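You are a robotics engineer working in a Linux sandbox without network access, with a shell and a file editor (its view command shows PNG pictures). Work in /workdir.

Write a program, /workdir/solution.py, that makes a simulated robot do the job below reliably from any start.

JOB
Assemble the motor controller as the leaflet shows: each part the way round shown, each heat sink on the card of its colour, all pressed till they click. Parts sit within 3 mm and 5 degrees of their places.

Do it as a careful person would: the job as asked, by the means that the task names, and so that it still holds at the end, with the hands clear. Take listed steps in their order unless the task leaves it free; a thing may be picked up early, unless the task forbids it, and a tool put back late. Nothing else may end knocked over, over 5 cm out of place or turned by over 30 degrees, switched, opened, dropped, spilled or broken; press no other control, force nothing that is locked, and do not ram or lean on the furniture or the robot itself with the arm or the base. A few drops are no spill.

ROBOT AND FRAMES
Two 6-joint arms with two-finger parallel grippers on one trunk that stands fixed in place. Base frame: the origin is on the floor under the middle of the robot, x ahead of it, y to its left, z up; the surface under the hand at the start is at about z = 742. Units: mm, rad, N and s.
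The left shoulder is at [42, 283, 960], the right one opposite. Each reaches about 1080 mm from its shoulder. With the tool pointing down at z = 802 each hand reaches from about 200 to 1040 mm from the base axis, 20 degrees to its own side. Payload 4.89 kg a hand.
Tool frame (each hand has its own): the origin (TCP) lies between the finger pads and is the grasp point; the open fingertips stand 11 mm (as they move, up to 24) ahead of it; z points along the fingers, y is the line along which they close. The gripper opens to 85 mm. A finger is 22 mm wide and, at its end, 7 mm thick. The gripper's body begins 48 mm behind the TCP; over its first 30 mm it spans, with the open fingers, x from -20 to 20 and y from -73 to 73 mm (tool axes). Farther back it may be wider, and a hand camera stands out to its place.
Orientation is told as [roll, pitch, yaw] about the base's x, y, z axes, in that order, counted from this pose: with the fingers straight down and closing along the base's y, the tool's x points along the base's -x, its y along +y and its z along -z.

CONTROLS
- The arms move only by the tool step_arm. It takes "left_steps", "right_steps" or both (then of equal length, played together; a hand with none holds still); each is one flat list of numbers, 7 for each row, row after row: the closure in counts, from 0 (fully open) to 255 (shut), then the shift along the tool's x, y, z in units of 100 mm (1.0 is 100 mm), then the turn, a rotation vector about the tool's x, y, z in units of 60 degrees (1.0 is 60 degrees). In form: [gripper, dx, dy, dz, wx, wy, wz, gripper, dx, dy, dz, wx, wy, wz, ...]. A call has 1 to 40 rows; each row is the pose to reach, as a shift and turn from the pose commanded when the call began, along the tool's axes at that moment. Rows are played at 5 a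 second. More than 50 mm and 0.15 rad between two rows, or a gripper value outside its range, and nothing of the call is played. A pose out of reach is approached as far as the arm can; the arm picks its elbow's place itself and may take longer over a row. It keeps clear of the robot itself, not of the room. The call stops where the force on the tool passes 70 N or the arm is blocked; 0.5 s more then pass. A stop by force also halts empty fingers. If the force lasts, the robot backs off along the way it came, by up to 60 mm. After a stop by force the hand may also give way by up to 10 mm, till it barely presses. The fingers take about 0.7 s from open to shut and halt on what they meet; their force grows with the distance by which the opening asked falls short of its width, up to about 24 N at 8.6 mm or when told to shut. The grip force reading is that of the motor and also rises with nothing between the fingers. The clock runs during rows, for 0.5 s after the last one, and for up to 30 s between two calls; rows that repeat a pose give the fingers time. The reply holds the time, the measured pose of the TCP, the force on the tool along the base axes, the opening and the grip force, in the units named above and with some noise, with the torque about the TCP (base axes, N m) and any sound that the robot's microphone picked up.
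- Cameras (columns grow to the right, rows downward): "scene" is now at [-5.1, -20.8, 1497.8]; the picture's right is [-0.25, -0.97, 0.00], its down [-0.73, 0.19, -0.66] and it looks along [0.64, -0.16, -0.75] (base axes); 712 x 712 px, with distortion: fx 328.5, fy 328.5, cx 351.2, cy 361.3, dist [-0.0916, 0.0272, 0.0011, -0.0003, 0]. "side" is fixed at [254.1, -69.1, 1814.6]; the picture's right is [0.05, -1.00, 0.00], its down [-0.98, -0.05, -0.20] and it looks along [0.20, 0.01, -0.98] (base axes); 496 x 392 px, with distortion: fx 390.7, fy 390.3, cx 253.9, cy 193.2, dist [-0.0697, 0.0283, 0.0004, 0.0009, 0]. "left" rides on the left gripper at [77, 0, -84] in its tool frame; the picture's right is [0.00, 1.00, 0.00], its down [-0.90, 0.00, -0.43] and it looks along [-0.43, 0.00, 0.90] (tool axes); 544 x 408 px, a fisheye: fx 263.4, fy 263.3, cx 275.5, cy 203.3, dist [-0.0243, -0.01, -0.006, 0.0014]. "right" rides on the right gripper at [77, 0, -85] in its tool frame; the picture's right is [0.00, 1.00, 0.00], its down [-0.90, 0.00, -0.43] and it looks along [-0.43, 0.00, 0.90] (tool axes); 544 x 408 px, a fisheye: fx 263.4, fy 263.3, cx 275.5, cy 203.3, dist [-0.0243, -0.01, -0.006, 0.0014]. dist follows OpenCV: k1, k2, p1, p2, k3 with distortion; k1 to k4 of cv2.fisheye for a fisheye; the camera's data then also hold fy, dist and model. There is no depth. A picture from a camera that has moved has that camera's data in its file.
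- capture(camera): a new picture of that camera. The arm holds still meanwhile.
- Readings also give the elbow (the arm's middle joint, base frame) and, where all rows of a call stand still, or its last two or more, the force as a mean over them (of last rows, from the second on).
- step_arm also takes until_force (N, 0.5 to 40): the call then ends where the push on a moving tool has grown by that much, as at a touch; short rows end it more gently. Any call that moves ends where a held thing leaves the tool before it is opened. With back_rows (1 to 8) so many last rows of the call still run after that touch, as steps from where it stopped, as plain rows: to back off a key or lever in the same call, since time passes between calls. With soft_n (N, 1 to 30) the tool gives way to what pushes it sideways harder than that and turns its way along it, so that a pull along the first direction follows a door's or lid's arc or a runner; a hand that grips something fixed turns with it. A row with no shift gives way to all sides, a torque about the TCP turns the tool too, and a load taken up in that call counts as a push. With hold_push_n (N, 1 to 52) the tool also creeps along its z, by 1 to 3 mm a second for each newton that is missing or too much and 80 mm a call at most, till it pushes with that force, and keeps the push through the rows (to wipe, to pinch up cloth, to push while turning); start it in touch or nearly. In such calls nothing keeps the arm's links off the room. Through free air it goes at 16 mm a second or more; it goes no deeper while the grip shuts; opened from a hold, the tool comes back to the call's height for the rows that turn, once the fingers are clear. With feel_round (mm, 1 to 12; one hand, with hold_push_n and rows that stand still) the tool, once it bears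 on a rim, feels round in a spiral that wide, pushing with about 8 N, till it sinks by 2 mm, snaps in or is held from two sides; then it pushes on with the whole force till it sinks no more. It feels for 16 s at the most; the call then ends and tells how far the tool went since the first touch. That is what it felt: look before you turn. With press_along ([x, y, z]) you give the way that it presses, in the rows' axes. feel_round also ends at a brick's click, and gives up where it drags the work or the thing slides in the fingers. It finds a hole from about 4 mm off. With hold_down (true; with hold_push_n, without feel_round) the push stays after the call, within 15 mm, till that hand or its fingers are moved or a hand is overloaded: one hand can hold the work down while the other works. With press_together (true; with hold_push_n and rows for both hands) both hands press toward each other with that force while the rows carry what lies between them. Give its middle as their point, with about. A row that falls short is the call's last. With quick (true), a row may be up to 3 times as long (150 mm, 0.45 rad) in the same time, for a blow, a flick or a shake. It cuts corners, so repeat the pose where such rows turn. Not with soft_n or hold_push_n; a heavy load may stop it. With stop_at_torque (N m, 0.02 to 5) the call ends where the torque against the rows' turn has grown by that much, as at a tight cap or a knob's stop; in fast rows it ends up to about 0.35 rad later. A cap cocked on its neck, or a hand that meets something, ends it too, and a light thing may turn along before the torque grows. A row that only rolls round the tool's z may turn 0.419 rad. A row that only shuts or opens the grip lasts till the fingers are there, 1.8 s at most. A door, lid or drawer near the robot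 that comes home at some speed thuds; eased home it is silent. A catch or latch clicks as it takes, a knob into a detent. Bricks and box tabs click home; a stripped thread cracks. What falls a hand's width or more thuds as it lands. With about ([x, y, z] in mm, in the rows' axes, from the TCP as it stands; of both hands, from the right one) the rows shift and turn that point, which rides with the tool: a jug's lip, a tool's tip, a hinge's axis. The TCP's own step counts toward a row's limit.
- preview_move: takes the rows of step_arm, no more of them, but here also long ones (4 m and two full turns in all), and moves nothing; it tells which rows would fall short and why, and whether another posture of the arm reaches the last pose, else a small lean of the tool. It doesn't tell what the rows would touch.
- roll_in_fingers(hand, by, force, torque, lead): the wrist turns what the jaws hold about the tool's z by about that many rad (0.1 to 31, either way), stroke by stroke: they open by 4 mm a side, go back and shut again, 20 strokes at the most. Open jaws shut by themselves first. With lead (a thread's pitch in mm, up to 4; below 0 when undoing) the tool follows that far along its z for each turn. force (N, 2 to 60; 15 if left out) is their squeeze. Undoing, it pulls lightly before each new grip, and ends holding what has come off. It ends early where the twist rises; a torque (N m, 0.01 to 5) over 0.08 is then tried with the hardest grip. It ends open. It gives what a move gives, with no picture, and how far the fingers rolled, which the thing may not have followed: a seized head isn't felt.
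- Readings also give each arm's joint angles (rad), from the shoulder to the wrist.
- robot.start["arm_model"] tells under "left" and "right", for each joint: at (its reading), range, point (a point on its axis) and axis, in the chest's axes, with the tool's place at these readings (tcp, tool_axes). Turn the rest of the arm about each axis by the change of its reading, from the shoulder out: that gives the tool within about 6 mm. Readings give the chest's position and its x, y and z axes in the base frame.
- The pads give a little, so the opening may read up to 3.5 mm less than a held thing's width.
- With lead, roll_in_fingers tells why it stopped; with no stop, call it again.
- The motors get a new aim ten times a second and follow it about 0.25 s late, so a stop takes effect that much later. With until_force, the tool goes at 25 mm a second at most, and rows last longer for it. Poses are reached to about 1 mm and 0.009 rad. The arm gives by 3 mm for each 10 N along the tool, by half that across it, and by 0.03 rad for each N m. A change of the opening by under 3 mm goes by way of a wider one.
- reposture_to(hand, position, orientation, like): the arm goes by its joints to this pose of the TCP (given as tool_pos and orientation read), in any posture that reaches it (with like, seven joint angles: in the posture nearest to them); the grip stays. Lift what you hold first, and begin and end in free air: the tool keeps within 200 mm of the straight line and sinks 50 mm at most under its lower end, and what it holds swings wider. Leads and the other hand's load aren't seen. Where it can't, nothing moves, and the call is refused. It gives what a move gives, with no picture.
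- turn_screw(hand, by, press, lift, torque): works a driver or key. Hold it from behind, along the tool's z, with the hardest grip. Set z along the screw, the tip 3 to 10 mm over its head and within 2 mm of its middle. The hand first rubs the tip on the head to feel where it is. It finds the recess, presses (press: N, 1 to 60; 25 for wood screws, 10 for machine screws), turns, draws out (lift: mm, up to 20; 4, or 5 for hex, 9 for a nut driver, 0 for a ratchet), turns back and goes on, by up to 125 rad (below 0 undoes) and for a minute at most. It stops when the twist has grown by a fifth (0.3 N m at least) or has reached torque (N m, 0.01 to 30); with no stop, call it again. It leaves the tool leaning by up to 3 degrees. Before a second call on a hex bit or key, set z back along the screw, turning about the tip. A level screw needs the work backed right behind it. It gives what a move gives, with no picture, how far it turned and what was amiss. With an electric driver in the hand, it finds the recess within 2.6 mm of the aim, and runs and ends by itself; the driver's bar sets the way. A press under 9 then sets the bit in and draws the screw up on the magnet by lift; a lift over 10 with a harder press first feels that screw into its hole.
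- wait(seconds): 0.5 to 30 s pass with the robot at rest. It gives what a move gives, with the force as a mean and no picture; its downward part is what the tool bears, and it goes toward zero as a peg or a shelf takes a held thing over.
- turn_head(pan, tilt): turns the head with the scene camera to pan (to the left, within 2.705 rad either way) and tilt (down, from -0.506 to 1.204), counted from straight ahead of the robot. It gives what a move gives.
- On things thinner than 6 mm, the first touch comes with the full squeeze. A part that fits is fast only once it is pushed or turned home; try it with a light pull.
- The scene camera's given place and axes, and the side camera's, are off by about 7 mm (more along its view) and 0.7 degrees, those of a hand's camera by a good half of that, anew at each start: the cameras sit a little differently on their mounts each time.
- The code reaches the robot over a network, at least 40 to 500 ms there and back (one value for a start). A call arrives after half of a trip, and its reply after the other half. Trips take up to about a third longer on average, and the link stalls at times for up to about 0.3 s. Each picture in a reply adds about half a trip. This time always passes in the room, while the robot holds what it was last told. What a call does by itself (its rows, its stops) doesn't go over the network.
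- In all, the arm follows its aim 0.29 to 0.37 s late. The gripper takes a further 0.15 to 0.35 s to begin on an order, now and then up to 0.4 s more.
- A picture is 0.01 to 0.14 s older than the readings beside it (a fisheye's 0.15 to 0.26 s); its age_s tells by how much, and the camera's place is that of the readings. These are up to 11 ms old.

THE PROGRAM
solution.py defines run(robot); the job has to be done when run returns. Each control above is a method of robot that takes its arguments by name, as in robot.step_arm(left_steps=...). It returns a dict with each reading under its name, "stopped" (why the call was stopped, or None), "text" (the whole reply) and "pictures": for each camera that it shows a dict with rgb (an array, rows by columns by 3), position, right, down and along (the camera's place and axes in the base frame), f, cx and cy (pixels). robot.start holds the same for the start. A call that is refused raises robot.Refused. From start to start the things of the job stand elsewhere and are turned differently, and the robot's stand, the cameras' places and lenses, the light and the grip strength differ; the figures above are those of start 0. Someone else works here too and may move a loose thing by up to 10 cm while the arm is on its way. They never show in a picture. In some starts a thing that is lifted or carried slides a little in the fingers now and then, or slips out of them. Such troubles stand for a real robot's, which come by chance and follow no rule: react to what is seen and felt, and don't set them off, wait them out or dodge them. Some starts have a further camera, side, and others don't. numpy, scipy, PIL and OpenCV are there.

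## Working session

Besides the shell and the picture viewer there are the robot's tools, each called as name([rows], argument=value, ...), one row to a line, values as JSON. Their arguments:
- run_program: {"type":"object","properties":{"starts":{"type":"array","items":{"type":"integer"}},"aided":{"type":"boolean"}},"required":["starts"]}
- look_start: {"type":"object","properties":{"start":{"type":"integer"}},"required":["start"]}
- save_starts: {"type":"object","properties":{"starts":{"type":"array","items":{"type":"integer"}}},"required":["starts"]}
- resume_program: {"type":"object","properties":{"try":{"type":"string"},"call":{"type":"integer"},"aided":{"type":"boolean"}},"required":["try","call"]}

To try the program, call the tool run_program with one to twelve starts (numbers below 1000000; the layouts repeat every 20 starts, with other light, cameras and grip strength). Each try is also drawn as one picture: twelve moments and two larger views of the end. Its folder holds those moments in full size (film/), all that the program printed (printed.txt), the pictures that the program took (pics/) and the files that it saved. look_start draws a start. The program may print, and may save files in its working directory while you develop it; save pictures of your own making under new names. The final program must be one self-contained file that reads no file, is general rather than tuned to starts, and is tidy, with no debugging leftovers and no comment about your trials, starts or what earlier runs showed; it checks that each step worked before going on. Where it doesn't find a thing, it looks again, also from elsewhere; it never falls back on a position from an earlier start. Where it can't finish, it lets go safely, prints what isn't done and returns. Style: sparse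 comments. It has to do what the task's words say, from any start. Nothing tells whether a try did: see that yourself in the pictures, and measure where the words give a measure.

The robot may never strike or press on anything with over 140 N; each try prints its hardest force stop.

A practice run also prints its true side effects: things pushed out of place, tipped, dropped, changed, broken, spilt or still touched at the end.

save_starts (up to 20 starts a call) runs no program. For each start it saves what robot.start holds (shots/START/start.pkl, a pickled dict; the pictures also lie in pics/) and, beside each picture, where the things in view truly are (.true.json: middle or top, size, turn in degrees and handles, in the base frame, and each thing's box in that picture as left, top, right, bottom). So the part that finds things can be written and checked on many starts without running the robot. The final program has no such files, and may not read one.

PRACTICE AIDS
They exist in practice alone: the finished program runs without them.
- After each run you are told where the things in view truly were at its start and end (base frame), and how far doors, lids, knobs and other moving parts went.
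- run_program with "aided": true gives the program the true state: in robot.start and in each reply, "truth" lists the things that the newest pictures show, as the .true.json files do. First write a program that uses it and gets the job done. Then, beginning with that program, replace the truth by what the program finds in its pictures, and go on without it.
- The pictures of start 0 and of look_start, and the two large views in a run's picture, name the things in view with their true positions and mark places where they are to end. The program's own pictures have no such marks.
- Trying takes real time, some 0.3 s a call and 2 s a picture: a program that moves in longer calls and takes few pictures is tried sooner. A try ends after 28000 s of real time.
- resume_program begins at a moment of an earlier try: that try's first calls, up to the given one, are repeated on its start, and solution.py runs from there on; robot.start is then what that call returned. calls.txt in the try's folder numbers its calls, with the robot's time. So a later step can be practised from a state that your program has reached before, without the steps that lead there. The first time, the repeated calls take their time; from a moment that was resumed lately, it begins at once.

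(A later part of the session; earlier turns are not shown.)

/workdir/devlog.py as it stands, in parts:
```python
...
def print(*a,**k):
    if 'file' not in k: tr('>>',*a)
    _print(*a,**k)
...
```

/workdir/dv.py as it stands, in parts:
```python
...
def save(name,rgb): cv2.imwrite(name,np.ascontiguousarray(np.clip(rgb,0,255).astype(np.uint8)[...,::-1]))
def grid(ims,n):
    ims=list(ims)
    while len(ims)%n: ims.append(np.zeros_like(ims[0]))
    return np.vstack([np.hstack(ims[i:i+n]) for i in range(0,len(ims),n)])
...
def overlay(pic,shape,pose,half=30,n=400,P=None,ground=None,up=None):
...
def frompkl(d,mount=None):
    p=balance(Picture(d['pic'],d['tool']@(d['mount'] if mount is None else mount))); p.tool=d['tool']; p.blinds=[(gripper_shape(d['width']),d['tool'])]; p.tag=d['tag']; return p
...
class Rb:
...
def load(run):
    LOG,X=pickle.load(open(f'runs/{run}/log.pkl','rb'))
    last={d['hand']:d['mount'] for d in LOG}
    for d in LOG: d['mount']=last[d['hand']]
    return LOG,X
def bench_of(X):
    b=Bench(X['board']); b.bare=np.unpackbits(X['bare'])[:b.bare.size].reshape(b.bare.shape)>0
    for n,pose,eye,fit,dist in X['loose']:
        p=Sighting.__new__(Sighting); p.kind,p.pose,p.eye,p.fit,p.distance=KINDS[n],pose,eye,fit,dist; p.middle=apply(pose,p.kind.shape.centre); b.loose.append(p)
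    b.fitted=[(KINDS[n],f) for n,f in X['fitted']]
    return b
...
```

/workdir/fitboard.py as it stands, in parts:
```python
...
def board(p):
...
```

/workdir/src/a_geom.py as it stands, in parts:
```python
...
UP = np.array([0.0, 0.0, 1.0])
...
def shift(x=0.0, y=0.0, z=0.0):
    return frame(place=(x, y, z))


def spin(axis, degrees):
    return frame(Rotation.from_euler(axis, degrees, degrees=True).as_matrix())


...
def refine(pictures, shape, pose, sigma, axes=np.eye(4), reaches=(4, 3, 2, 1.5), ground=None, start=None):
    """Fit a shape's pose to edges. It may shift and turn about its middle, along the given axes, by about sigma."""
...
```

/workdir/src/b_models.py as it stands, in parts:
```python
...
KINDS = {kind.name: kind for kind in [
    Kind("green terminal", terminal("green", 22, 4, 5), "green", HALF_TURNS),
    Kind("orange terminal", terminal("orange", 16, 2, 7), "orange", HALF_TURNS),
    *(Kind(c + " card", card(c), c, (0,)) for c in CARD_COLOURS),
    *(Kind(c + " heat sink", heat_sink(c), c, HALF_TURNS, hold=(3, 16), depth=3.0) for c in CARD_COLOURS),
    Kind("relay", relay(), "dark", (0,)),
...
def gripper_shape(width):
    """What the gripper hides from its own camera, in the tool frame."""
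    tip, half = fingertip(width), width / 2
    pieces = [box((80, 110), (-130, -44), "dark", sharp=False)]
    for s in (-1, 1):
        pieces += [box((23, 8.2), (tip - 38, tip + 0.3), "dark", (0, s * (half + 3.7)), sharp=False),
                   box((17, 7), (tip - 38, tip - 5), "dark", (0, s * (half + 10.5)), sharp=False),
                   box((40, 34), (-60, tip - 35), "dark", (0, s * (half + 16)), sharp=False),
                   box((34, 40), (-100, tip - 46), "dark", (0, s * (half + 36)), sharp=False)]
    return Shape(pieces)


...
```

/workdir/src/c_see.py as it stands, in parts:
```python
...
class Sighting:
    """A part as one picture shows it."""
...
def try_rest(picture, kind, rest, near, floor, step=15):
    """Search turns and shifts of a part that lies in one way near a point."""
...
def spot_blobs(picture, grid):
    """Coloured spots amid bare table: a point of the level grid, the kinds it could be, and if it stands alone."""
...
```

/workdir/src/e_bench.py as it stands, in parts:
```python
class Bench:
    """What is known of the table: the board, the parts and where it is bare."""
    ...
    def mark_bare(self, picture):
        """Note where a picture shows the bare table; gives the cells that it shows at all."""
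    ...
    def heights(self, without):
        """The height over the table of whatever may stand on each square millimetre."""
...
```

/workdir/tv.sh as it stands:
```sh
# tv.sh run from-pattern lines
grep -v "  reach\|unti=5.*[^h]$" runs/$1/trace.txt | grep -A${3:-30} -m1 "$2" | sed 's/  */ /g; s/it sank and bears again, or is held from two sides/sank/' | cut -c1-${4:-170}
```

View /workdir/start0/pics/000_scene.png

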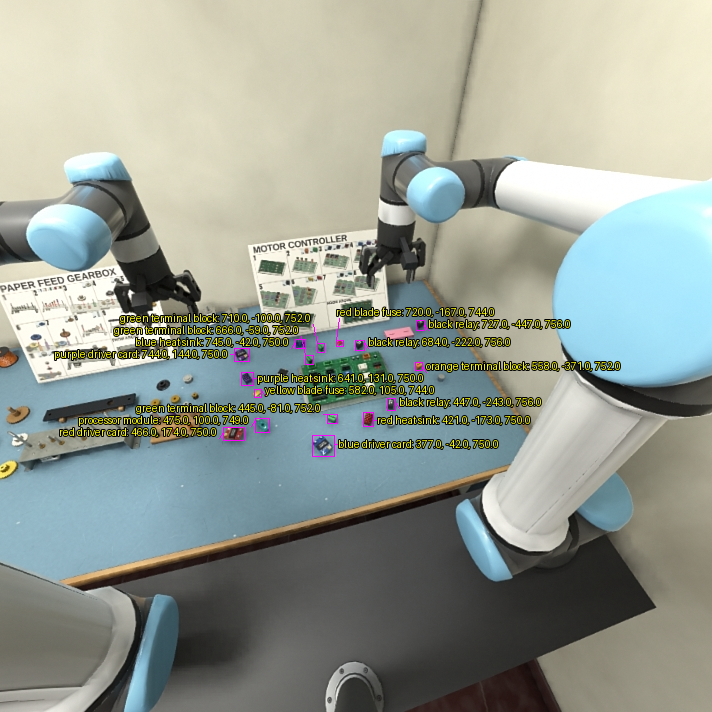

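```bash
cd /workdir && cat runs/012_start10/trace.txt | grep -v "  reach" | sed 's/  */ /g; s/it sank and bears again, or is held from two sides/sank/' | cut -c1-170 | sed -n '121,290p'
```

```text
 614 #251 ===== relay (54, -16, 1) cpu 132 425
 614 #251 plan [ 399.4 -256.9 755.8] fit 0.75 d 191 up 1.00 yaw -116 right direct sc 1.93 w 22 lean 0/0 tip [ 0. 0. 13.]
 617 #253 pic 36 approach right
 617 #253 plan [ 399.1 -257.5 755.8] fit 0.85 d 197 up 1.00 yaw -118 right direct sc 1.93 w 22 lean 0/0 tip [-0. -0. 13.]
 634 #258 unti=5 [ 398.7 -257. 779.6] F [ 1.3 -1.1 -0.1] w 34.7 
 641 #263 pic 37 insert right
 641 #263 grip moved [-0.8 0.2 -0.2] [-0.1 1.5 0.1]
 648 #267 unti=4 [ 547.7 -204. 807.5] F [-0.2 -0.3 -1.1] w 21.9 touch 
 657 #268 hold=14 feel=3 [ 547.6 -203. 805.2] F [-0.3 -1.6 0.8] w 21.9 sank [[-0.1, 0.9, -1.8]]
 659 #269 hold=20 [ 547.5 -203.1 802.4] F [-4.1 -1.9 19.3] w 21.9 snap 
 663 #271 ===== relay (54, -52, 1) cpu 140 425
 663 #271 plan [ 568.2 -348.8 755.9] fit 0.72 d 230 up 1.00 yaw -5 right direct sc 1.89 w 22 lean 0/0 tip [ 0. -0. 13.]
 669 #274 pic 38 approach right
 669 #274 >> TROUBLE the relay is not where it was seen
 680 #276 pic 39 explore right
 680 #276 plan [ 569.6 -348.8 755.9] fit 0.93 d 287 up 1.00 yaw -5 right direct sc 1.89 w 22 lean 0/0 tip [ 0. 0. 13.]
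 687 #278 pic 40 approach right
 687 #278 >> TROUBLE the relay is not where it was seen
 697 #280 pic 41 explore right
 697 #280 plan [ 569.6 -348.8 755.9] fit 0.92 d 286 up 1.00 yaw -5 right direct sc 1.89 w 22 lean 0/0 tip [ 0. 0. 13.]
 705 #282 pic 42 approach right
 705 #282 >> TROUBLE the relay is not where it was seen
 715 #284 pic 43 explore right
 715 #284 plan [ 569.6 -348.8 755.9] fit 0.93 d 286 up 1.00 yaw -5 right direct sc 1.89 w 22 lean 0/0 tip [ 0. 0. 13.]
 723 #286 pic 44 approach right
 723 #286 >> TROUBLE the relay is not where it was seen
 739 #288 pic 45 explore right
 739 #288 plan [ 568.8 -348.9 755.9] fit 0.94 d 286 up 1.00 yaw -5 right direct sc 1.89 w 22 lean 0/0 tip [ 0. 0. 13.]
 746 #290 pic 46 approach right
 746 #290 >> TROUBLE the relay is not where it was seen
 755 #292 pic 47 explore right
 755 #292 plan [ 569.6 -348.8 755.9] fit 0.92 d 283 up 1.00 yaw -5 right direct sc 1.89 w 22 lean 0/0 tip [ 0. 0. 13.]
 762 #294 pic 48 approach right
 762 #294 >> TROUBLE the relay is not where it was seen
 774 #296 pic 49 explore right
 774 #296 plan [ 568.5 -349.7 755.9] fit 0.94 d 284 up 1.00 yaw -5 right direct sc 1.89 w 22 lean 0/0 tip [ 0. 0. 13.]
 782 #298 pic 50 approach right
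 782 #298 >> TROUBLE the relay is not where it was seen
 792 #300 pic 51 explore right
 792 #300 plan [ 568.6 -348.5 755.9] fit 0.92 d 283 up 1.00 yaw -5 right direct sc 1.89 w 22 lean 0/0 tip [ 0. 0. 13.]
 799 #302 pic 52 approach right
 799 #302 >> TROUBLE the relay is not where it was seen
 810 #304 pic 53 explore right
 810 #304 plan [ 569.6 -348.8 755.9] fit 0.93 d 282 up 1.00 yaw -5 right direct sc 1.89 w 22 lean 0/0 tip [ 0. 0. 13.]
 817 #306 pic 54 approach right
 817 #306 >> TROUBLE the relay is not where it was seen
 831 #308 pic 55 explore right
 831 #308 plan [ 569.6 -348.8 755.9] fit 0.93 d 283 up 1.00 yaw -5 right direct sc 1.89 w 22 lean 0/0 tip [ 0. 0. 13.]
 838 #310 pic 56 approach right
 838 #310 >> TROUBLE the relay is not where it was seen
 838 #310 >> GAVE UP relay the relay is not where it was seen
 838 #310 ===== red fuse (98, 20, 2.6) cpu 242 425
 838 #310 plan [715.9 -59. 743.9] fit 0.94 d 194 up 0.05 yaw 119 right table [358.8 -76.2] sc 1.86 w 18 lean 2/2 tip [-0. -1. 12.6]
 857 #312 pic 57 approach right
 857 #312 plan [715.5 -58.8 743.9] fit 0.94 d 195 up 0.05 yaw 119 right table [516. 60.5] sc 1.88 w 18 lean 2/2 tip [ 0. -1. 12.6]
 880 #317 unti=5 [718.5 -57. 768. ] F [ 0.4 -0.6 -0.2] w 30.7 
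 888 #321 [529.1 59.6 783.7] F [-0.1 0.1 -0.6] w 0.0 the held thing left the tool 
 888 #321 >> TROUBLE stopped on the way: stopped in row 4 (right hand): the held thing left the tool; the commanded pose is now the measured one
 892 #324 pic 58 look_about right
 892 #324 plan [506. 42.2 743.9] fit 0.93 d 191 up 0.05 yaw -147 right direct sc 0.36 w 18 lean 62/25 tip [-0. 6.3 9.7]
 906 #327 pic 59 approach right
 906 #327 plan [505.8 41.9 743.9] fit 0.84 d 203 up 0.05 yaw -147 right direct sc 0.39 w 18 lean 62/25 tip [-0. 6.3 9.7]
 926 #334 unti=5 [494.6 58.3 762.7] F [-0.7 -0.7 1.3] w 30.8 touch 
 936 #339 pic 60 insert right
 936 #339 grip moved [-0.1 0.6 0.4] [ 0.2 -0.9 -0.1]
 944 #343 unti=4 [ 567.6 -248.2 801.8] F [ 0.4 0.3 -1.7] w 18.9 touch 
 949 #344 hold=14 feel=3 [ 566.4 -248. 796.2] F [0. 0.3 0.5] w 18.9 snap sank [[-1.0, 0.1, -4.9]]
 952 #346 ===== yellow fuse (98, -12, 2.6) cpu 277 570
 952 #346 plan [ 764.5 -400.2 743.9] fit 0.96 d 285 up 0.05 yaw -70 right table [516. 60.5] sc 1.32 w 18 lean 3/3 tip [-0. -1. 5.7]
 965 #349 pic 61 approach right
 965 #349 plan [ 764. -400.2 743.9] fit 0.95 d 197 up 0.05 yaw -69 right table [516. 60.5] sc 1.44 w 18 lean 3/3 tip [ 0. -1. 5.7]
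 990 #355 unti=5 [ 769.3 -398.2 766.5] F [0.4 0.3 0.1] w 24.5 
1004 #360 unti=2 [519.8 60.7 766.7] F [-0.7 0.4 -0.1] w 18.2 touch 
1012 #365 pic 62 look_about right
1012 #365 plan [524.8 60.8 743.9] fit 0.85 d 189 up 0.05 yaw 90 right direct sc 0.31 w 18 lean 62/25 tip [0. 6.3 9.7]
1028 #368 pic 63 approach right
1028 #368 >> TROUBLE the yellow fuse is not where it was seen
1028 #368 plan [619.4 281.7 743.9] fit 0.71 d 294 up 0.05 yaw -140 right table [516. 60.5] sc 1.82 w 18 lean 3/3 tip [-0. -1. 12.7]
1044 #371 pic 64 approach right
1044 #371 >> TROUBLE the yellow fuse is not where it was seen
1057 #373 pic 65 explore right
1057 #373 plan [524.4 60.8 743.9] fit 0.78 d 274 up 0.05 yaw 90 right direct sc 0.34 w 18 lean 62/25 tip [0. 6.3 9.7]
1070 #376 pic 66 approach right
1070 #376 >> TROUBLE the yellow fuse is not where it was seen
1077 #379 pic 67 explore right
1077 #379 plan [524.5 60.6 743.9] fit 0.80 d 270 up 0.05 yaw 90 right direct sc 0.34 w 18 lean 62/25 tip [0. 6.3 9.7]
1089 #382 pic 68 approach right
1089 #382 >> TROUBLE the yellow fuse is not where it was seen
1096 #385 pic 69 explore right
1096 #385 plan [525.4 60.8 743.9] fit 0.75 d 270 up 0.05 yaw 90 right direct sc 0.34 w 18 lean 62/25 tip [0. 6.3 9.7]
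1107 #388 pic 70 approach right
1107 #388 >> TROUBLE the yellow fuse is not where it was seen
1114 #391 pic 71 explore right
1114 #391 plan [524.2 60.9 743.9] fit 0.82 d 270 up 0.05 yaw 90 right direct sc 0.34 w 18 lean 62/25 tip [0. 6.3 9.7]
1125 #394 pic 72 approach right
1125 #394 >> TROUBLE the yellow fuse is not where it was seen
1133 #397 pic 73 explore right
1133 #397 plan [524.8 61.1 743.9] fit 0.80 d 269 up 0.05 yaw 90 right direct sc 0.34 w 18 lean 62/25 tip [0. 6.3 9.7]
1144 #400 pic 74 approach right
1144 #400 >> TROUBLE the yellow fuse is not where it was seen
1152 #403 pic 75 explore right
1152 #403 plan [524.5 60.7 743.9] fit 0.74 d 269 up 0.05 yaw 90 right direct sc 0.34 w 18 lean 62/25 tip [0. 6.3 9.7]
1163 #406 pic 76 approach right
1163 #406 >> TROUBLE the yellow fuse is not where it was seen
1170 #409 pic 77 explore right
1170 #409 plan [524.3 61. 743.9] fit 0.78 d 269 up 0.05 yaw 90 right direct sc 0.34 w 18 lean 62/25 tip [0. 6.3 9.7]
1181 #412 pic 78 approach right
1181 #412 >> TROUBLE the yellow fuse is not where it was seen
1181 #412 >> GAVE UP yellow fuse the yellow fuse is not where it was seen
1181 #412 ===== display (-34, -49, 0.5) cpu 382 710
1181 #412 plan [437.3 4.3 747.8] fit 0.91 d 314 up 1.00 yaw -95 right direct sc 1.68 w 28 lean 0/0 tip [0. 0. 4.2]
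1188 #415 pic 79 approach right
1188 #415 plan [437.9 4.2 747.8] fit 0.92 d 199 up 1.00 yaw -97 right direct sc 1.69 w 28 lean 0/0 tip [-0. 0. 4.2]
1202 #421 unti=5 [438.3 4.4 769. ] F [ 0.2 0.7 -0.2] w 40.3 
1210 #426 pic 80 insert right
1210 #426 grip moved [-0.1 0.2 -1.3] [ 0.2 -2.7 -0.2]
1214 #428 unti=4 [ 516.6 -116.1 800.1] F [-1.8 -0.1 -0.5] w 27.9 touch 
1220 #429 hold=14 feel=3 [ 515.9 -115.4 792. ] F [-0.7 -0.8 0.3] w 27.9 snap sank [[-0.8, 0.9, -6.0]]
1224 #431 ===== processor (-88, -49, 2.5) cpu 386 710
1224 #431 plan [661.6 161.8 748.8] fit 0.87 d 289 up 1.00 yaw -20 right direct sc 1.30 w 18 lean 0/0 tip [0. 0. 8.3]
1229 #434 pic 81 approach right
1229 #434 plan [662.4 161.5 748.8] fit 0.87 d 200 up 1.00 yaw -21 right direct sc 1.30 w 18 lean 0/0 tip [ 0. -0. 8.3]
1243 #438 unti=5 [662.1 160.8 774.7] F [ 0.1 -0.2 -0.4] w 30.9 
1253 #444 pic 82 look_about right
1253 #444 >> TROUBLE the fingers missed the processor
1253 #444 plan [661.9 160.9 748.8] fit 0.76 d 185 up 1.00 yaw -21 right direct sc 1.30 w 18 lean 0/0 tip [ 0. -0. 8.3]
1261 #446 pic 83 approach right
1261 #446 plan [662. 161. 748.8] fit 0.86 d 201 up 1.00 yaw -21 right direct sc 1.30 w 18 lean 0/0 tip [-0. -0. 8.3]
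1272 #450 unti=5 [662.9 161. 774.7] F [0.1 0.3 0.3] w 30.9 
1283 #456 pic 84 look_about right
1283 #456 >> TROUBLE the fingers missed the processor
1283 #456 plan [662.5 161.5 748.8] fit 0.75 d 186 up 1.00 yaw -22 right direct sc 1.30 w 18 lean 0/0 tip [ 0. -0. 8.3]
1291 #458 pic 85 approach right
1291 #458 plan [662.6 161.5 748.8] fit 0.87 d 201 up 1.00 yaw -22 right direct sc 1.31 w 18 lean 0/0 tip [0. 0. 8.3]
1303 #462 unti=5 [663.2 161.9 774.1] F [-0.9 -0.5 -0.1] w 30.6 
1304 #463 [663.2 161.5 777. ] F [0.7 0.7 2.7] w 0.0 the force on the tool passed its limit at 70 N (the readings are from after the stop) 
1312 #468 pic 86 look_about right
1312 #468 >> TROUBLE the fingers missed the processor
1312 #468 plan [664.1 166.8 748.8] fit 0.76 d 184 up 1.00 yaw -21 right direct sc 1.30 w 18 lean 0/0 tip [-0. 0. 8.3]
1318 #470 pic 87 approach right
1318 #470 plan [664.2 166.6 748.8] fit 0.86 d 200 up 1.00 yaw -21 right direct sc 1.30 w 18 lean 0/0 tip [-0. 0. 8.3]
1332 #475 unti=5 [664.6 167.1 774.5] F [0.3 1.7 0. ] w 30.7 
1342 #481 pic 88 look_about right
1342 #481 >> TROUBLE the fingers missed the processor
1342 #481 plan [664.3 166.9 748.8] fit 0.74 d 187 up 1.00 yaw -21 right direct sc 1.30 w 18 lean 0/0 tip [-0. 0. 8.3]
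1348 #483 pic 89 approach right
1348 #483 plan [664.2 166.9 748.8] fit 0.86 d 201 up 1.00 yaw -21 right direct sc 1.30 w 18 lean 0/0 tip [0. 0. 8.3]
1360 #487 unti=5 [663.9 166. 774.8] F [ 0.3 -0.4 0.4] w 30.7 
1370 #493 pic 90 look_about right
1370 #493 >> TROUBLE the fingers missed the processor
1370 #493 plan [664.6 165.7 748.8] fit 0.76 d 186 up 1.00 yaw -22 right direct sc 1.30 w 18 lean 0/0 tip [-0. 0. 8.3]
1376 #495 pic 91 approach right
1376 #495 plan [664.5 165.9 748.8] fit 0.87 d 201 up 1.00 yaw -22 right direct sc 1.31 w 18 lean 0/0 tip [0. 0. 8.3]
1390 #500 unti=5 [664.8 166. 776.9] F [ 0.1 -0.8 -0.8] w 30.7 
1392 #501 >> TROUBLE a finger met something over the processor
1392 #501 plan [664.5 165.9 748.8] fit 0.87 d 201 up 1.00 yaw -22 right direct sc 1.31 w 18 lean 0/0 tip [0. 0. 8.3]
1395 #504 pic 92 approach right
1395 #504 plan [664.8 165.9 748.8] fit 0.85 d 202 up 1.00 yaw -22 right direct sc 1.31 w 18 lean 0/0 tip [0. 0. 8.3]
1408 #508 unti=5 [666.3 166.2 773.3] F [1.4 0.3 0.2] w 30.9 
1416 #513 pic 93 insert right
1416 #513 grip moved [ 0. 0.3 -0.7] [ 0. -0.6 0.1]
1422 #516 unti=4 [515.1 -63.2 804.9] F [-3.2 0. -0.5] w 18.0 touch 
1426 #517 hold=14 feel=1.5 [514.5 -63.5 798.3] F [ 0.9 0.4 -0.5] w 18.0 snap sank [[-0.6, -0.1, -4.6]]
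1430 #519 ===== knob (12, -50, 7) cpu 440 710
1430 #519 plan [ 387.1 -217.5 749.9] fit 0.92 d 196 up 1.00 yaw -0 right direct sc 1.94 w 18 lean 0/0 tip [0. 0. 3.]
1434 #521 pic 94 approach right
1434 #521 plan [ 387.3 -218. 749.8] fit 0.94 d 197 up 1.00 yaw 1 right direct sc 1.94 w 18 lean 0/0 tip [-0. 0. 3.]
1450 #527 unti=5 [ 388.2 -218. 769. ] F [-0.4 0.5 -0.9] w 30.9 
1458 #532 pic 95 insert right
1458 #532 grip moved [-0.4 0.2 0.1] [0. 0.2 0. ]
```

```bash
cd /workdir && cat > t10.py <<'EOF'
from dv import *
LOG,X=load('012_start10')
ims=[]
for i,(kind,at) in {38:('relay',(569,-349,756)),63:('yellow fuse',(524.8,60.8,744)),59:('red fuse',(506,42,744))}.items():
    d=LOG[i]; p=frompkl(d); b=Bench(X['board']); b.fitted=[(KINDS[n],f) for n,f in d['fitted']]; b.mark_bare(p)
    ims.append(p.rgb)
    at=np.array(at,float); k=KINDS[kind]
    floor=b.cells+b.table*UP
    print(i,[(n[:2],[kk.name for kk in ks][:1],al) for n,ks,al in spot_blobs(p,floor+10*UP) if np.linalg.norm(n-at)<50])
    s=try_rest(p,k,k.rests[0],at,b.table); print(s.middle,s.fit,s.share,s.distance,p.eye)
    ims.append(cv2.resize(overlay(p,k.shape,s.pose),(544,408)))
save('v.png',grid(ims,2))
EOF
python t10.py
```

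```text
38 [(array([ 569.5, -355.5]), ['relay'], np.True_), (array([ 569.5, -347.5]), ['relay'], np.True_)]
[ 569.07 -363.23  755.86] 0.6691170182559446 0.9989690721649485 195.1286696128155 [ 558.55 -423.6   941.11]
63 []
[517.08  64.71 743.87] -999.9967771156965 0.43651925820256776 192.8292277324944 [586.62  61.14 923.69]
59 [(array([501.5,  46.5]), ['red card'], np.True_)]
[506.04  41.93 743.87] 0.8426695637457468 0.9983471074380166 202.6207852549169 [449.32 130.83 916.89]
```

View /workdir/v.png

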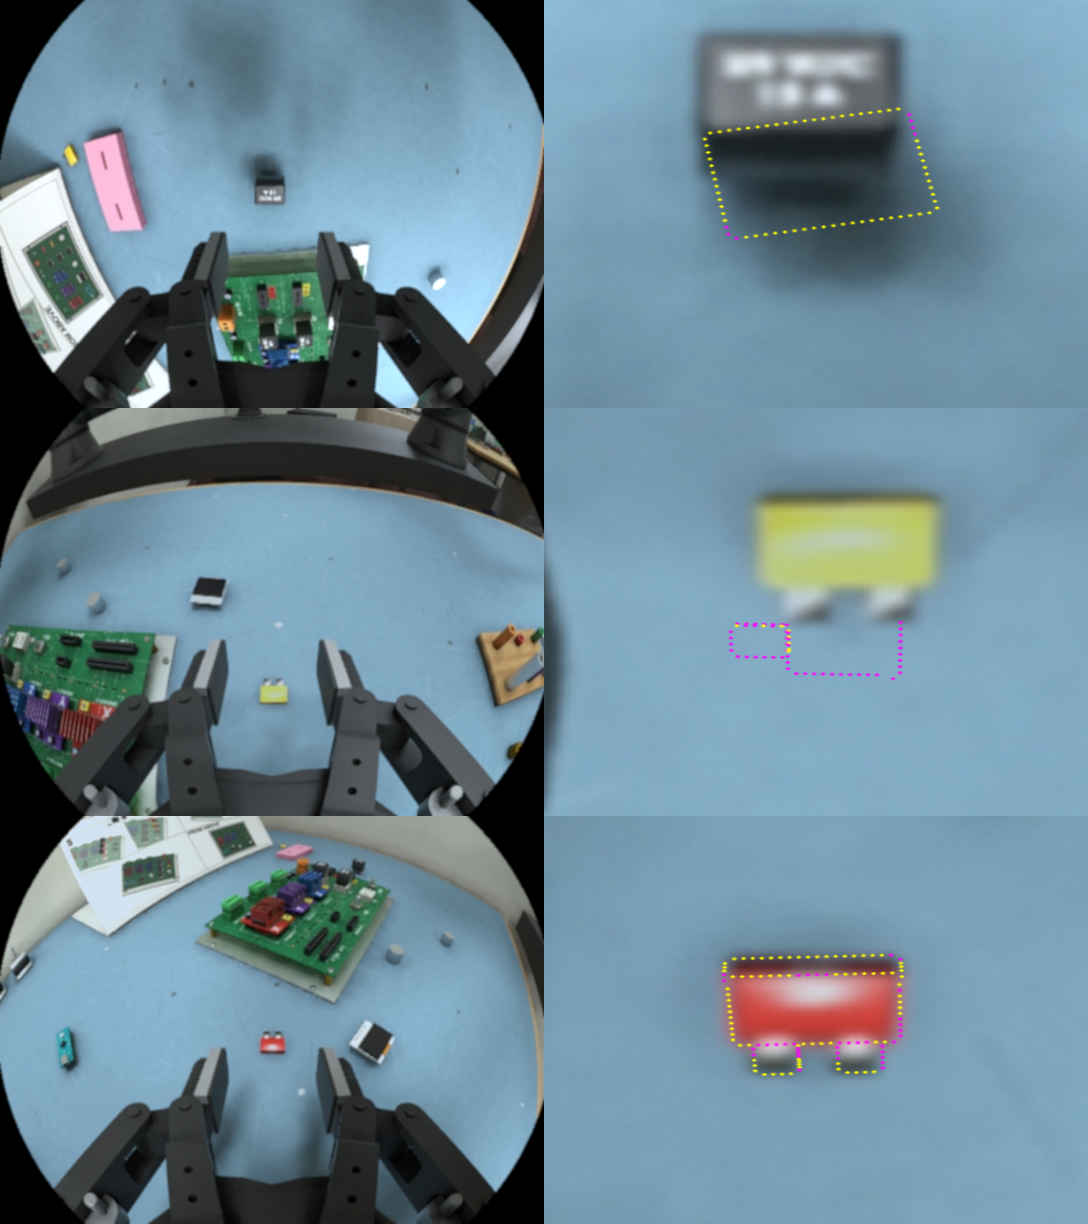

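```bash
cd /workdir && sed -i 's/pieces = \[box((80, 110), (-130, -44), "dark", sharp=False)\]/pieces = [box((50, 110), (-130, -44), "dark", sharp=False)]/' src/b_models.py && cat t5.py && cat > t10.py <<'EOF'
from dv import *
LOG,X=load('012_start10')
for i,(kind,at,yaw) in {38:('relay',(569.6,-348.8,756),-5),40:('relay',(569.6,-348.8,756),-5)}.items():
    d=LOG[i]; p=frompkl(d); b=Bench(X['board']); b.fitted=[(KINDS[n],f) for n,f in d['fitted']]; b.mark_bare(p)
    at=np.array(at,float); k=KINDS[kind]
    s=try_rest(p,k,k.rests[0],at,b.table); print(s.middle,s.score,s.fit,s.share,s.distance,p.eye, refine([p],k.shape,s.pose,(2, 2, 0.1, 0.003, 0.003, 0.1),reaches=(3,2,1.5),ground=s.patch.ground)[1])
    pose=shift(at[0],at[1],b.table)@spin('z',yaw)@k.rests[0]
    pose,q=refine([p],k.shape,pose,(2, 2, 0.1, 0.003, 0.003, 0.1),reaches=(4,3,2,1.5),ground=s.patch.ground)
    s=Sighting(k,pose,p,s.patch); print(s.middle,s.score,s.fit,q)
EOF
python t10.py
```

```text
from dv import *
import dv
from multiprocessing import Pool
cal=pickle.load(open('cal.pkl','rb'))
def data():
    for s in (1,6,10,19):
        LOG,truth=pickle.load(open(f'runs/010_start{s}/log.pkl','rb'))
        for i,d in enumerate(LOG):
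            if d['hand']=='right' and d['tag']!='start': d.update(mount=cal[s][1],board=cal[s][0],fitted=[],truth=truth); yield f'010_{s}_{i}',d
    for run in ('011_start1','011_start10'):
        LOG,X=load(run)
        for i,d in enumerate(LOG):
            if d['tag']!='insert' and (i<20 or i%3==0 or d['tag']=='approach'): d['board']=X['board']; yield f'{run}_{i}',d
D=dict(data())
def job(k):
    cv2.setNumThreads(1); d=D[k]; p=frompkl(d); b=Bench(d['board']); b.fitted=[(KINDS[n],f) for n,f in d['fitted']]; t=time.time()
    b.take_in(p); T=[t for t in d['truth'] if t['centre'][2]<760]; out=[]
    for tt in T:
        c=np.array(tt['centre']); n=nm(tt['name']); K=KINDS[n]
        if not Bench.shows_well(p,c+K.shape.radius*np.array([[0,0,0],[1,0,0],[-1,0,0],[0,1,0],[0,-1,0]])).all(): continue
        m=[q for q in b.loose if np.linalg.norm(q.middle-c)<18]; ok=[q for q in m if q.kind is K]
        if not ok: out.append(('miss',k,n,c,[(q.kind.name,round(q.fit,2)) for q in m])); continue
        q=ok[0]; e=wrap(heading(q.pose)-tt['yaw'])
        if len(K.turns)>1 or (n=='relay' and q.distance>215): e=wrap(2*e)/2
        out.append(('ok',k,n,c,q.fit,abs(e),np.linalg.norm((q.middle-c)[:2]),q.distance))
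    for q in b.loose:
        if not any(np.linalg.norm(q.middle-t['centre'])<18 for t in T): out.append(('extra',k,q.kind.name,q.middle,q.fit))
    return out+[('time',time.time()-t)]
if __name__=='__main__':
    if len(sys.argv)>1: dv.HP,dv.WA,dv.WB=map(float,sys.argv[1:4])
    with Pool(2) as P: R=sum(P.map(job,list(D),1),[])
    print(len(D),'pictures, s each',np.mean([r[1] for r in R if r[0]=='time']))
    print('miss',[(r[1],r[2],r[4]) for r in R if r[0]=='miss'])
    print('turned',[(r[1],r[2],round(r[5])) for r in R if r[0]=='ok' and r[5]>12])
    for n in ('terminal','card','sink','relay','fuse','processor'):
        a=np.array([r[4:] for r in R if r[0]=='ok' and n in r[2]]); c=a[a[:,3]<215]
        print(n,len(a),'fit',np.percentile(a[:,0],[0,10,50]),'close',len(c),'fit',np.percentile(c[:,0],[0,50]),'yaw',np.percentile(c[:,1],[50,100]),'xy',np.percentile(c[:,2],[50,100]))
    ims=[]
    for r in sorted([r for r in R if r[0]=='extra'],key=lambda r:(r[2],r[4])):
        if r[2] in('knob','display') and r[4]>.8: continue
        im=overlay(frompkl(D[r[1]]),None,None,40,100,P=r[3]); cv2.putText(im,f'{r[4]:.2f} {r[2]}',(2,12),0,.4,(255,0,0),1); ims.append(im)
    for r in R:
        if r[0]=='miss': im=overlay(frompkl(D[r[1]]),None,None,40,100,P=r[3]); cv2.putText(im,f'MISS {r[2]}',(2,12),0,.4,(0,0,255),1); ims.append(im)
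    save('v/a.png',grid(ims[-144:],16))
[ 569.65 -363.04  755.86] 1989203.1829521419 0.6668470878867298 0.9989701338825953 195.2214957363097 [ 558.55 -423.6   941.11] 0.3073751661512587
[ 568.39 -349.26  755.85] 1812340.0476340519 0.778080510979873 0.7841393768146474
[ 569.67 -363.8   755.86] 1967203.9381838066 0.6654684557799458 0.9989658738366081 196.61094952348705 [ 560.72 -424.15  942.76] 0.40862470626831054
[ 568.5  -349.25  755.85] 1781012.8923328165 0.7730381703562795 0.7526881720430108
```

```bash
cd /workdir && grep -h "left the tool\|>>" runs/012_start0/trace.txt runs/012_start1/trace.txt runs/011_*/trace.txt | cut -c1-150 | uniq -f2 -c; grep -h "grip moved" runs/01[12]*/trace.txt | sed 's/.*moved//; s/[][]/ /g' | awk '{m=0; for(i=1;i<=3;i++) if($i>1.5||$i<-1.5) m=1; for(i=4;i<=6;i++) if($i>3||$i<-3) m=1; if(m) print}'; grep -n "" runs/012_start10/calls.txt | sed -n '316,326p' | cut -c1-200; grep "end cpu" runs/012*/trace.txt; ls -l --time-style=full-iso runs/012_start*/{solution.py,trace.txt,film.png} runs/012_start*/pics/004_right.png
```

```text
     10  857 #349 >> TROUBLE the fingers missed the processor
      1 1106 #464 >> GAVE UP processor the fingers missed the processor
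      1  133 #46 >> TROUBLE the fingers missed the green terminal
      2  575 #244 >> TROUBLE the relay is not where it was seen
      1 1225 #436 >> TROUBLE no relay is in sight
     10 1559 #555 >> TROUBLE no room to grip the processor
      1 1653 #573 >> GAVE UP processor no room to grip the processor
      1  554 #220 >> TROUBLE the fingers missed the relay
      1  754 #306 >> TROUBLE no room to grip the relay
   0.8  0.1 -0.9    0.1 -3.3 -0.2 
316:316 877.2 s step_arm
317:317 879.9 s step_arm
318:318 881.9 s step_arm
319:319 883.6 s step_arm
320:320 886.0 s step_arm
321:321 887.7 s step_arm
322:322 889.8 s step_arm
323:323 891.7 s step_arm
324:324 892.0 s capture
325:325 904.2 s step_arm
326:326 905.9 s step_arm
runs/012_start0/trace.txt:1181 #500 end cpu 313
runs/012_start1/trace.txt:1752 #614 end cpu 723
runs/012_start10/trace.txt:1510 #558 end cpu 452
-rw-r--r-- 1 agent agent 1112516 1970-01-01 00:00:00.000000000 +0000 runs/012_start0/film.png
-rw-r--r-- 1 agent agent  312991 1970-01-01 00:00:00.000000000 +0000 runs/012_start0/pics/004_right.png
-rw-r--r-- 1 agent agent   75550 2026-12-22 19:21:45.720443082 +0000 runs/012_start0/solution.py
-rw-r--r-- 1 agent agent   22532 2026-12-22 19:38:47.671210836 +0000 runs/012_start0/trace.txt
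-rw-r--r-- 1 agent agent 1091999 1970-01-01 00:00:00.000000000 +0000 runs/012_start1/film.png
-rw-r--r-- 1 agent agent  285500 1970-01-01 00:00:00.000000000 +0000 runs/012_start1/pics/004_right.png
-rw-r--r-- 1 agent agent   75550 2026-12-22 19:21:45.860189407 +0000 runs/012_start1/solution.py
-rw-r--r-- 1 agent agent   23183 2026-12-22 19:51:29.935176603 +0000 runs/012_start1/trace.txt
-rw-r--r-- 1 agent agent 1129155 1970-01-01 00:00:00.000000000 +0000 runs/012_start10/film.png
-rw-r--r-- 1 agent agent  290061 1970-01-01 00:00:00.000000000 +0000 runs/012_start10/pics/004_right.png
-rw-r--r-- 1 agent agent   75550 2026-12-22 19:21:45.683878918 +0000 runs/012_start10/solution.py
-rw-r--r-- 1 agent agent   25375 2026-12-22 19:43:45.319197469 +0000 runs/012_start10/trace.txt
```

```bash
cd /workdir && grep -h -A14 "===== .* fuse\|===== processor" runs/012_start0/trace.txt runs/012_start1/trace.txt | grep -v "  reach" | sed 's/  */ /g; s/it sank and bears again, or is held from two sides/sank/' | cut -c1-150 | head -90
```

```text
 581 #246 ===== red fuse (98, 20, 2.6) cpu 142 323
 581 #246 plan [ 719.2 -167. 744.3] fit 0.94 d 277 up 0.05 yaw 110 right table [376. 40.5] sc 1.83 w 18 lean 2/2 tip [ 0. -1. 12.6]
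 594 #248 pic 35 approach right
 594 #248 plan [ 719.6 -167.3 744.3] fit 0.94 d 193 up 0.05 yaw 114 right table [376. 40.5] sc 1.83 w 18 lean 2/2 tip [-0. -1. 12.6]
 616 #252 unti=5 [ 722.4 -165.6 767.5] F [-0.2 0.4 -0.8] w 30.9 
 627 #257 unti=2 [387.9 40.3 767.2] F [-0.2 0.8 0.3] w 18.6 touch 
 634 #262 pic 36 look_about right
 634 #262 plan [384.4 40.6 744.3] fit 0.90 d 188 up 0.05 yaw 89 right direct sc 0.34 w 18 lean 67/20 tip [-0. 6.9 11.2]
 648 #265 pic 37 approach right
 648 #265 plan [385. 40.1 744.3] fit 0.88 d 197 up 0.05 yaw 92 right direct sc 0.35 w 18 lean 67/20 tip [ 0. 6.9 11.2]
 666 #272 unti=5 [407.8 40.4 761.3] F [-1.5 0.8 0.2] w 31.2 
 675 #277 pic 38 insert right
 675 #277 grip moved [0.2 0.2 0.6] [ 0.1 1.2 -0. ]
--
 689 #284 ===== yellow fuse (98, -12, 2.6) cpu 183 552
 689 #284 plan [580.9 104.7 744.3] fit 0.85 d 353 up 0.05 yaw 125 right table [376. 40.5] sc 1.81 w 18 lean 2/2 tip [ 0. -1. 12.6]
 704 #286 pic 39 approach right
 704 #286 plan [581.5 105.2 744.3] fit 0.95 d 193 up 0.06 yaw 123 right table [376. 40.5] sc 1.83 w 18 lean 2/2 tip [ 0. -1. 12.6]
 723 #290 unti=5 [584.6 106.4 767.3] F [0.2 0.9 0.7] w 31.0 
 733 #295 unti=2 [388.7 39.3 767.1] F [-0.9 0.7 -0.1] w 18.8 touch 
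 741 #300 pic 40 look_about right
 741 #300 plan [384.3 39.4 744.3] fit 0.79 d 187 up 0.05 yaw 90 right direct sc 0.34 w 18 lean 67/20 tip [ 0. 6.9 11.2]
 754 #303 pic 41 approach right
 754 #303 plan [385.1 39.3 744.3] fit 0.68 d 198 up 0.05 yaw 91 right direct sc 0.35 w 18 lean 67/20 tip [ 0. 6.9 11.2]
 770 #308 unti=5 [409.2 39.9 761.3] F [0.2 0.4 3.5] w 31.1 
 779 #313 pic 42 insert right
 779 #313 grip moved [0.7 0.5 0.2] [-0.1 0.2 0.2]
--
 831 #335 ===== processor (-88, -49, 2.5) cpu 228 587
 831 #335 plan [474.2 99.9 749.2] fit 0.65 d 185 up 1.00 yaw -152 right direct sc 1.30 w 18 lean 0/0 tip [-0. 0. 8.3]
 835 #338 pic 45 approach right
 835 #338 plan [474.7 100.2 749.2] fit 0.80 d 195 up 1.00 yaw -152 right direct sc 1.31 w 18 lean 0/0 tip [ 0. -0. 8.3]
 847 #343 unti=5 [473.4 99.9 774.7] F [-0.1 0.2 1.3] w 30.8 
 857 #349 pic 46 look_about right
 857 #349 >> TROUBLE the fingers missed the processor
 857 #349 plan [474.7 100.8 749.2] fit 0.62 d 181 up 1.00 yaw -149 right direct sc 1.25 w 18 lean 0/0 tip [-0. 0. 8.3]
 867 #351 pic 47 approach right
 867 #351 plan [473.5 101.4 749.2] fit 0.88 d 196 up 1.00 yaw -151 right direct sc 1.31 w 18 lean 0/0 tip [-0. -0. 8.3]
 878 #355 unti=5 [472.6 101. 774.9] F [0.2 0.2 0.4] w 31.0 
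 888 #361 pic 48 look_about right
 888 #361 >> TROUBLE the fingers missed the processor
--
1305 #460 ===== red fuse (98, 20, 2.6) cpu 554 513
1305 #460 plan [ 819. -388.3 743.8] fit 0.93 d 358 up 0.05 yaw -110 right table [486. -39.5] sc 1.68 w 18 lean 2/2 tip [ 0. -1.6 19.6]
1317 #463 pic 132 approach right
1317 #463 plan [ 818.8 -387.6 743.8] fit 0.90 d 201 up 0.05 yaw -105 right table [486. -39.5] sc 1.84 w 18 lean 7/7 tip [-0. -1. 12.5]
1337 #469 unti=5 [ 812.5 -385.9 767.5] F [ 0.3 -0.5 -0.3] w 29.3 
1352 #474 unti=2 [502.3 -39.2 767.4] F [-0.1 -0.3 1.6] w 18.9 touch 
1359 #479 pic 133 look_about right
1359 #479 plan [496. -39.6 743.8] fit 0.94 d 189 up 0.05 yaw 90 right direct sc 0.36 w 18 lean 62/25 tip [0. 6.3 9.7]
1374 #482 pic 134 approach right
1374 #482 plan [495.9 -38.6 743.8] fit 0.89 d 202 up 0.05 yaw 89 right direct sc 0.41 w 18 lean 62/25 tip [0. 6.3 9.7]
1388 #487 unti=5 [517. -38.7 762.9] F [0.2 0.1 1.7] w 31.3 touch 
1397 #492 pic 135 insert right
1397 #492 grip moved [0.4 0.5 0.4] [-0.3 -1. 0.2]
--
1410 #498 ===== yellow fuse (98, -12, 2.6) cpu 584 773
1410 #498 plan [ 504.8 -303.4 743.8] fit 0.87 d 274 up 0.05 yaw 25 right table [486. -39.5] sc 1.75 w 18 lean 3/3 tip [-0. -1. 10.7]
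1425 #500 pic 136 approach right
1425 #500 plan [ 504.6 -303.6 743.8] fit 0.96 d 196 up 0.06 yaw 28 right table [398.8 -12.8] sc 1.78 w 18 lean 3/3 tip [-0. -1. 10.7]
1447 #506 unti=5 [ 503.9 -304.1 766.3] F [-0.9 -0.2 1.3] w 29.3 
1458 #511 unti=2 [403.8 -20.7 766.8] F [ 0.1 -0.5 0.8] w 19.1 touch 
1465 #516 pic 137 look_about right
1465 #516 plan [404.1 -20.1 743.8] fit 0.90 d 189 up 0.06 yaw 45 right direct sc 0.34 w 18 lean 62/25 tip [0. 6.3 9.7]
1476 #519 pic 138 approach right
1476 #519 plan [403.9 -20.2 743.8] fit 0.72 d 201 up 0.05 yaw 46 right direct sc 0.35 w 18 lean 62/25 tip [0. 6.3 9.7]
1490 #524 unti=5 [419.2 -34.5 762.6] F [-0.8 0.3 0.2] w 31.1 touch 
1500 #529 pic 139 insert right
1500 #529 grip moved [ 0.7 0.4 -0.1] [-0.2 -2.2 0.2]
--
1551 #552 ===== processor (-88, -49, 2.5) cpu 625 785
1551 #552 plan [902.5 27.8 748.7] fit 0.81 d 382 up 1.00 yaw 50 None
1559 #555 pic 142 explore right
1559 #555 >> TROUBLE no room to grip the processor
1559 #555 plan [902.5 27.8 748.7] fit 0.81 d 382 up 1.00 yaw 50 None
1570 #557 pic 143 explore right
1570 #557 >> TROUBLE no room to grip the processor
1570 #557 plan [902.5 27.8 748.7] fit 0.81 d 382 up 1.00 yaw 50 None
1580 #559 pic 144 explore right
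1580 #559 >> TROUBLE no room to grip the processor
1580 #559 plan [902.5 27.8 748.7] fit 0.81 d 382 up 1.00 yaw 50 None
1590 #561 pic 145 explore right
1590 #561 >> TROUBLE no room to grip the processor
1590 #561 plan [902.5 27.8 748.7] fit 0.81 d 382 up 1.00 yaw 50 None
1601 #563 pic 146 explore right
```

```bash
cd /workdir && cat > t10.py <<'EOF'
from dv import *
LOG,X=load('012_start1')
b=bench_of(X); print([(p.kind.name,p.middle[:2],round(p.fit,2)) for p in b.loose], b.board[:3,3])
part=[p for p in b.loose if p.kind.name=='processor'][0]
h=b.heights(part); im=cv2.applyColorMap(np.uint8(np.clip(np.sqrt(h)*14,0,255)),cv2.COLORMAP_JET)[...,::-1].copy()
c=(part.middle[:2]-b.corner).astype(int); cv2.circle(im,(c[1],c[0]),8,(255,255,255),-1)
im=cv2.resize(im[::-1,::-1],(544*2,816))
st=Rb(1).start
save('v.png',np.hstack([im,np.vstack([frompkl(LOG[143]).rgb,cv2.resize(np.float32(st['pictures']['scene']['rgb'][150:500,50:520]),(544,408))])]))
print(LOG[143]['tool'])
EOF
python t10.py
```

```text
[('yellow fuse', array([669.7, 181.2]), np.float64(0.8)), ('processor', array([902.52,  27.79]), np.float64(0.81)), ('knob', array([731.67, 199.14]), np.float64(0.66)), ('orange terminal', array([660.94, 232.45]), np.float64(0.65)), ('display', array([731.05, 273.82]), np.float64(0.83)), ('orange terminal', array([663.15, 285.61]), np.float64(0.8)), ('red card', array([ 761.36, -437.93]), np.float64(0.5)), ('knob', array([837.6 , -48.35]), np.float64(0.76))] [ 615.21 -249.6   763.35]
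[[  0.64  -0.71   0.3  865.9 ]
 [ -0.64  -0.71  -0.3   20.3 ]
 [  0.42   0.    -0.91 845.5 ]
 [  0.     0.     0.     1.  ]]
```

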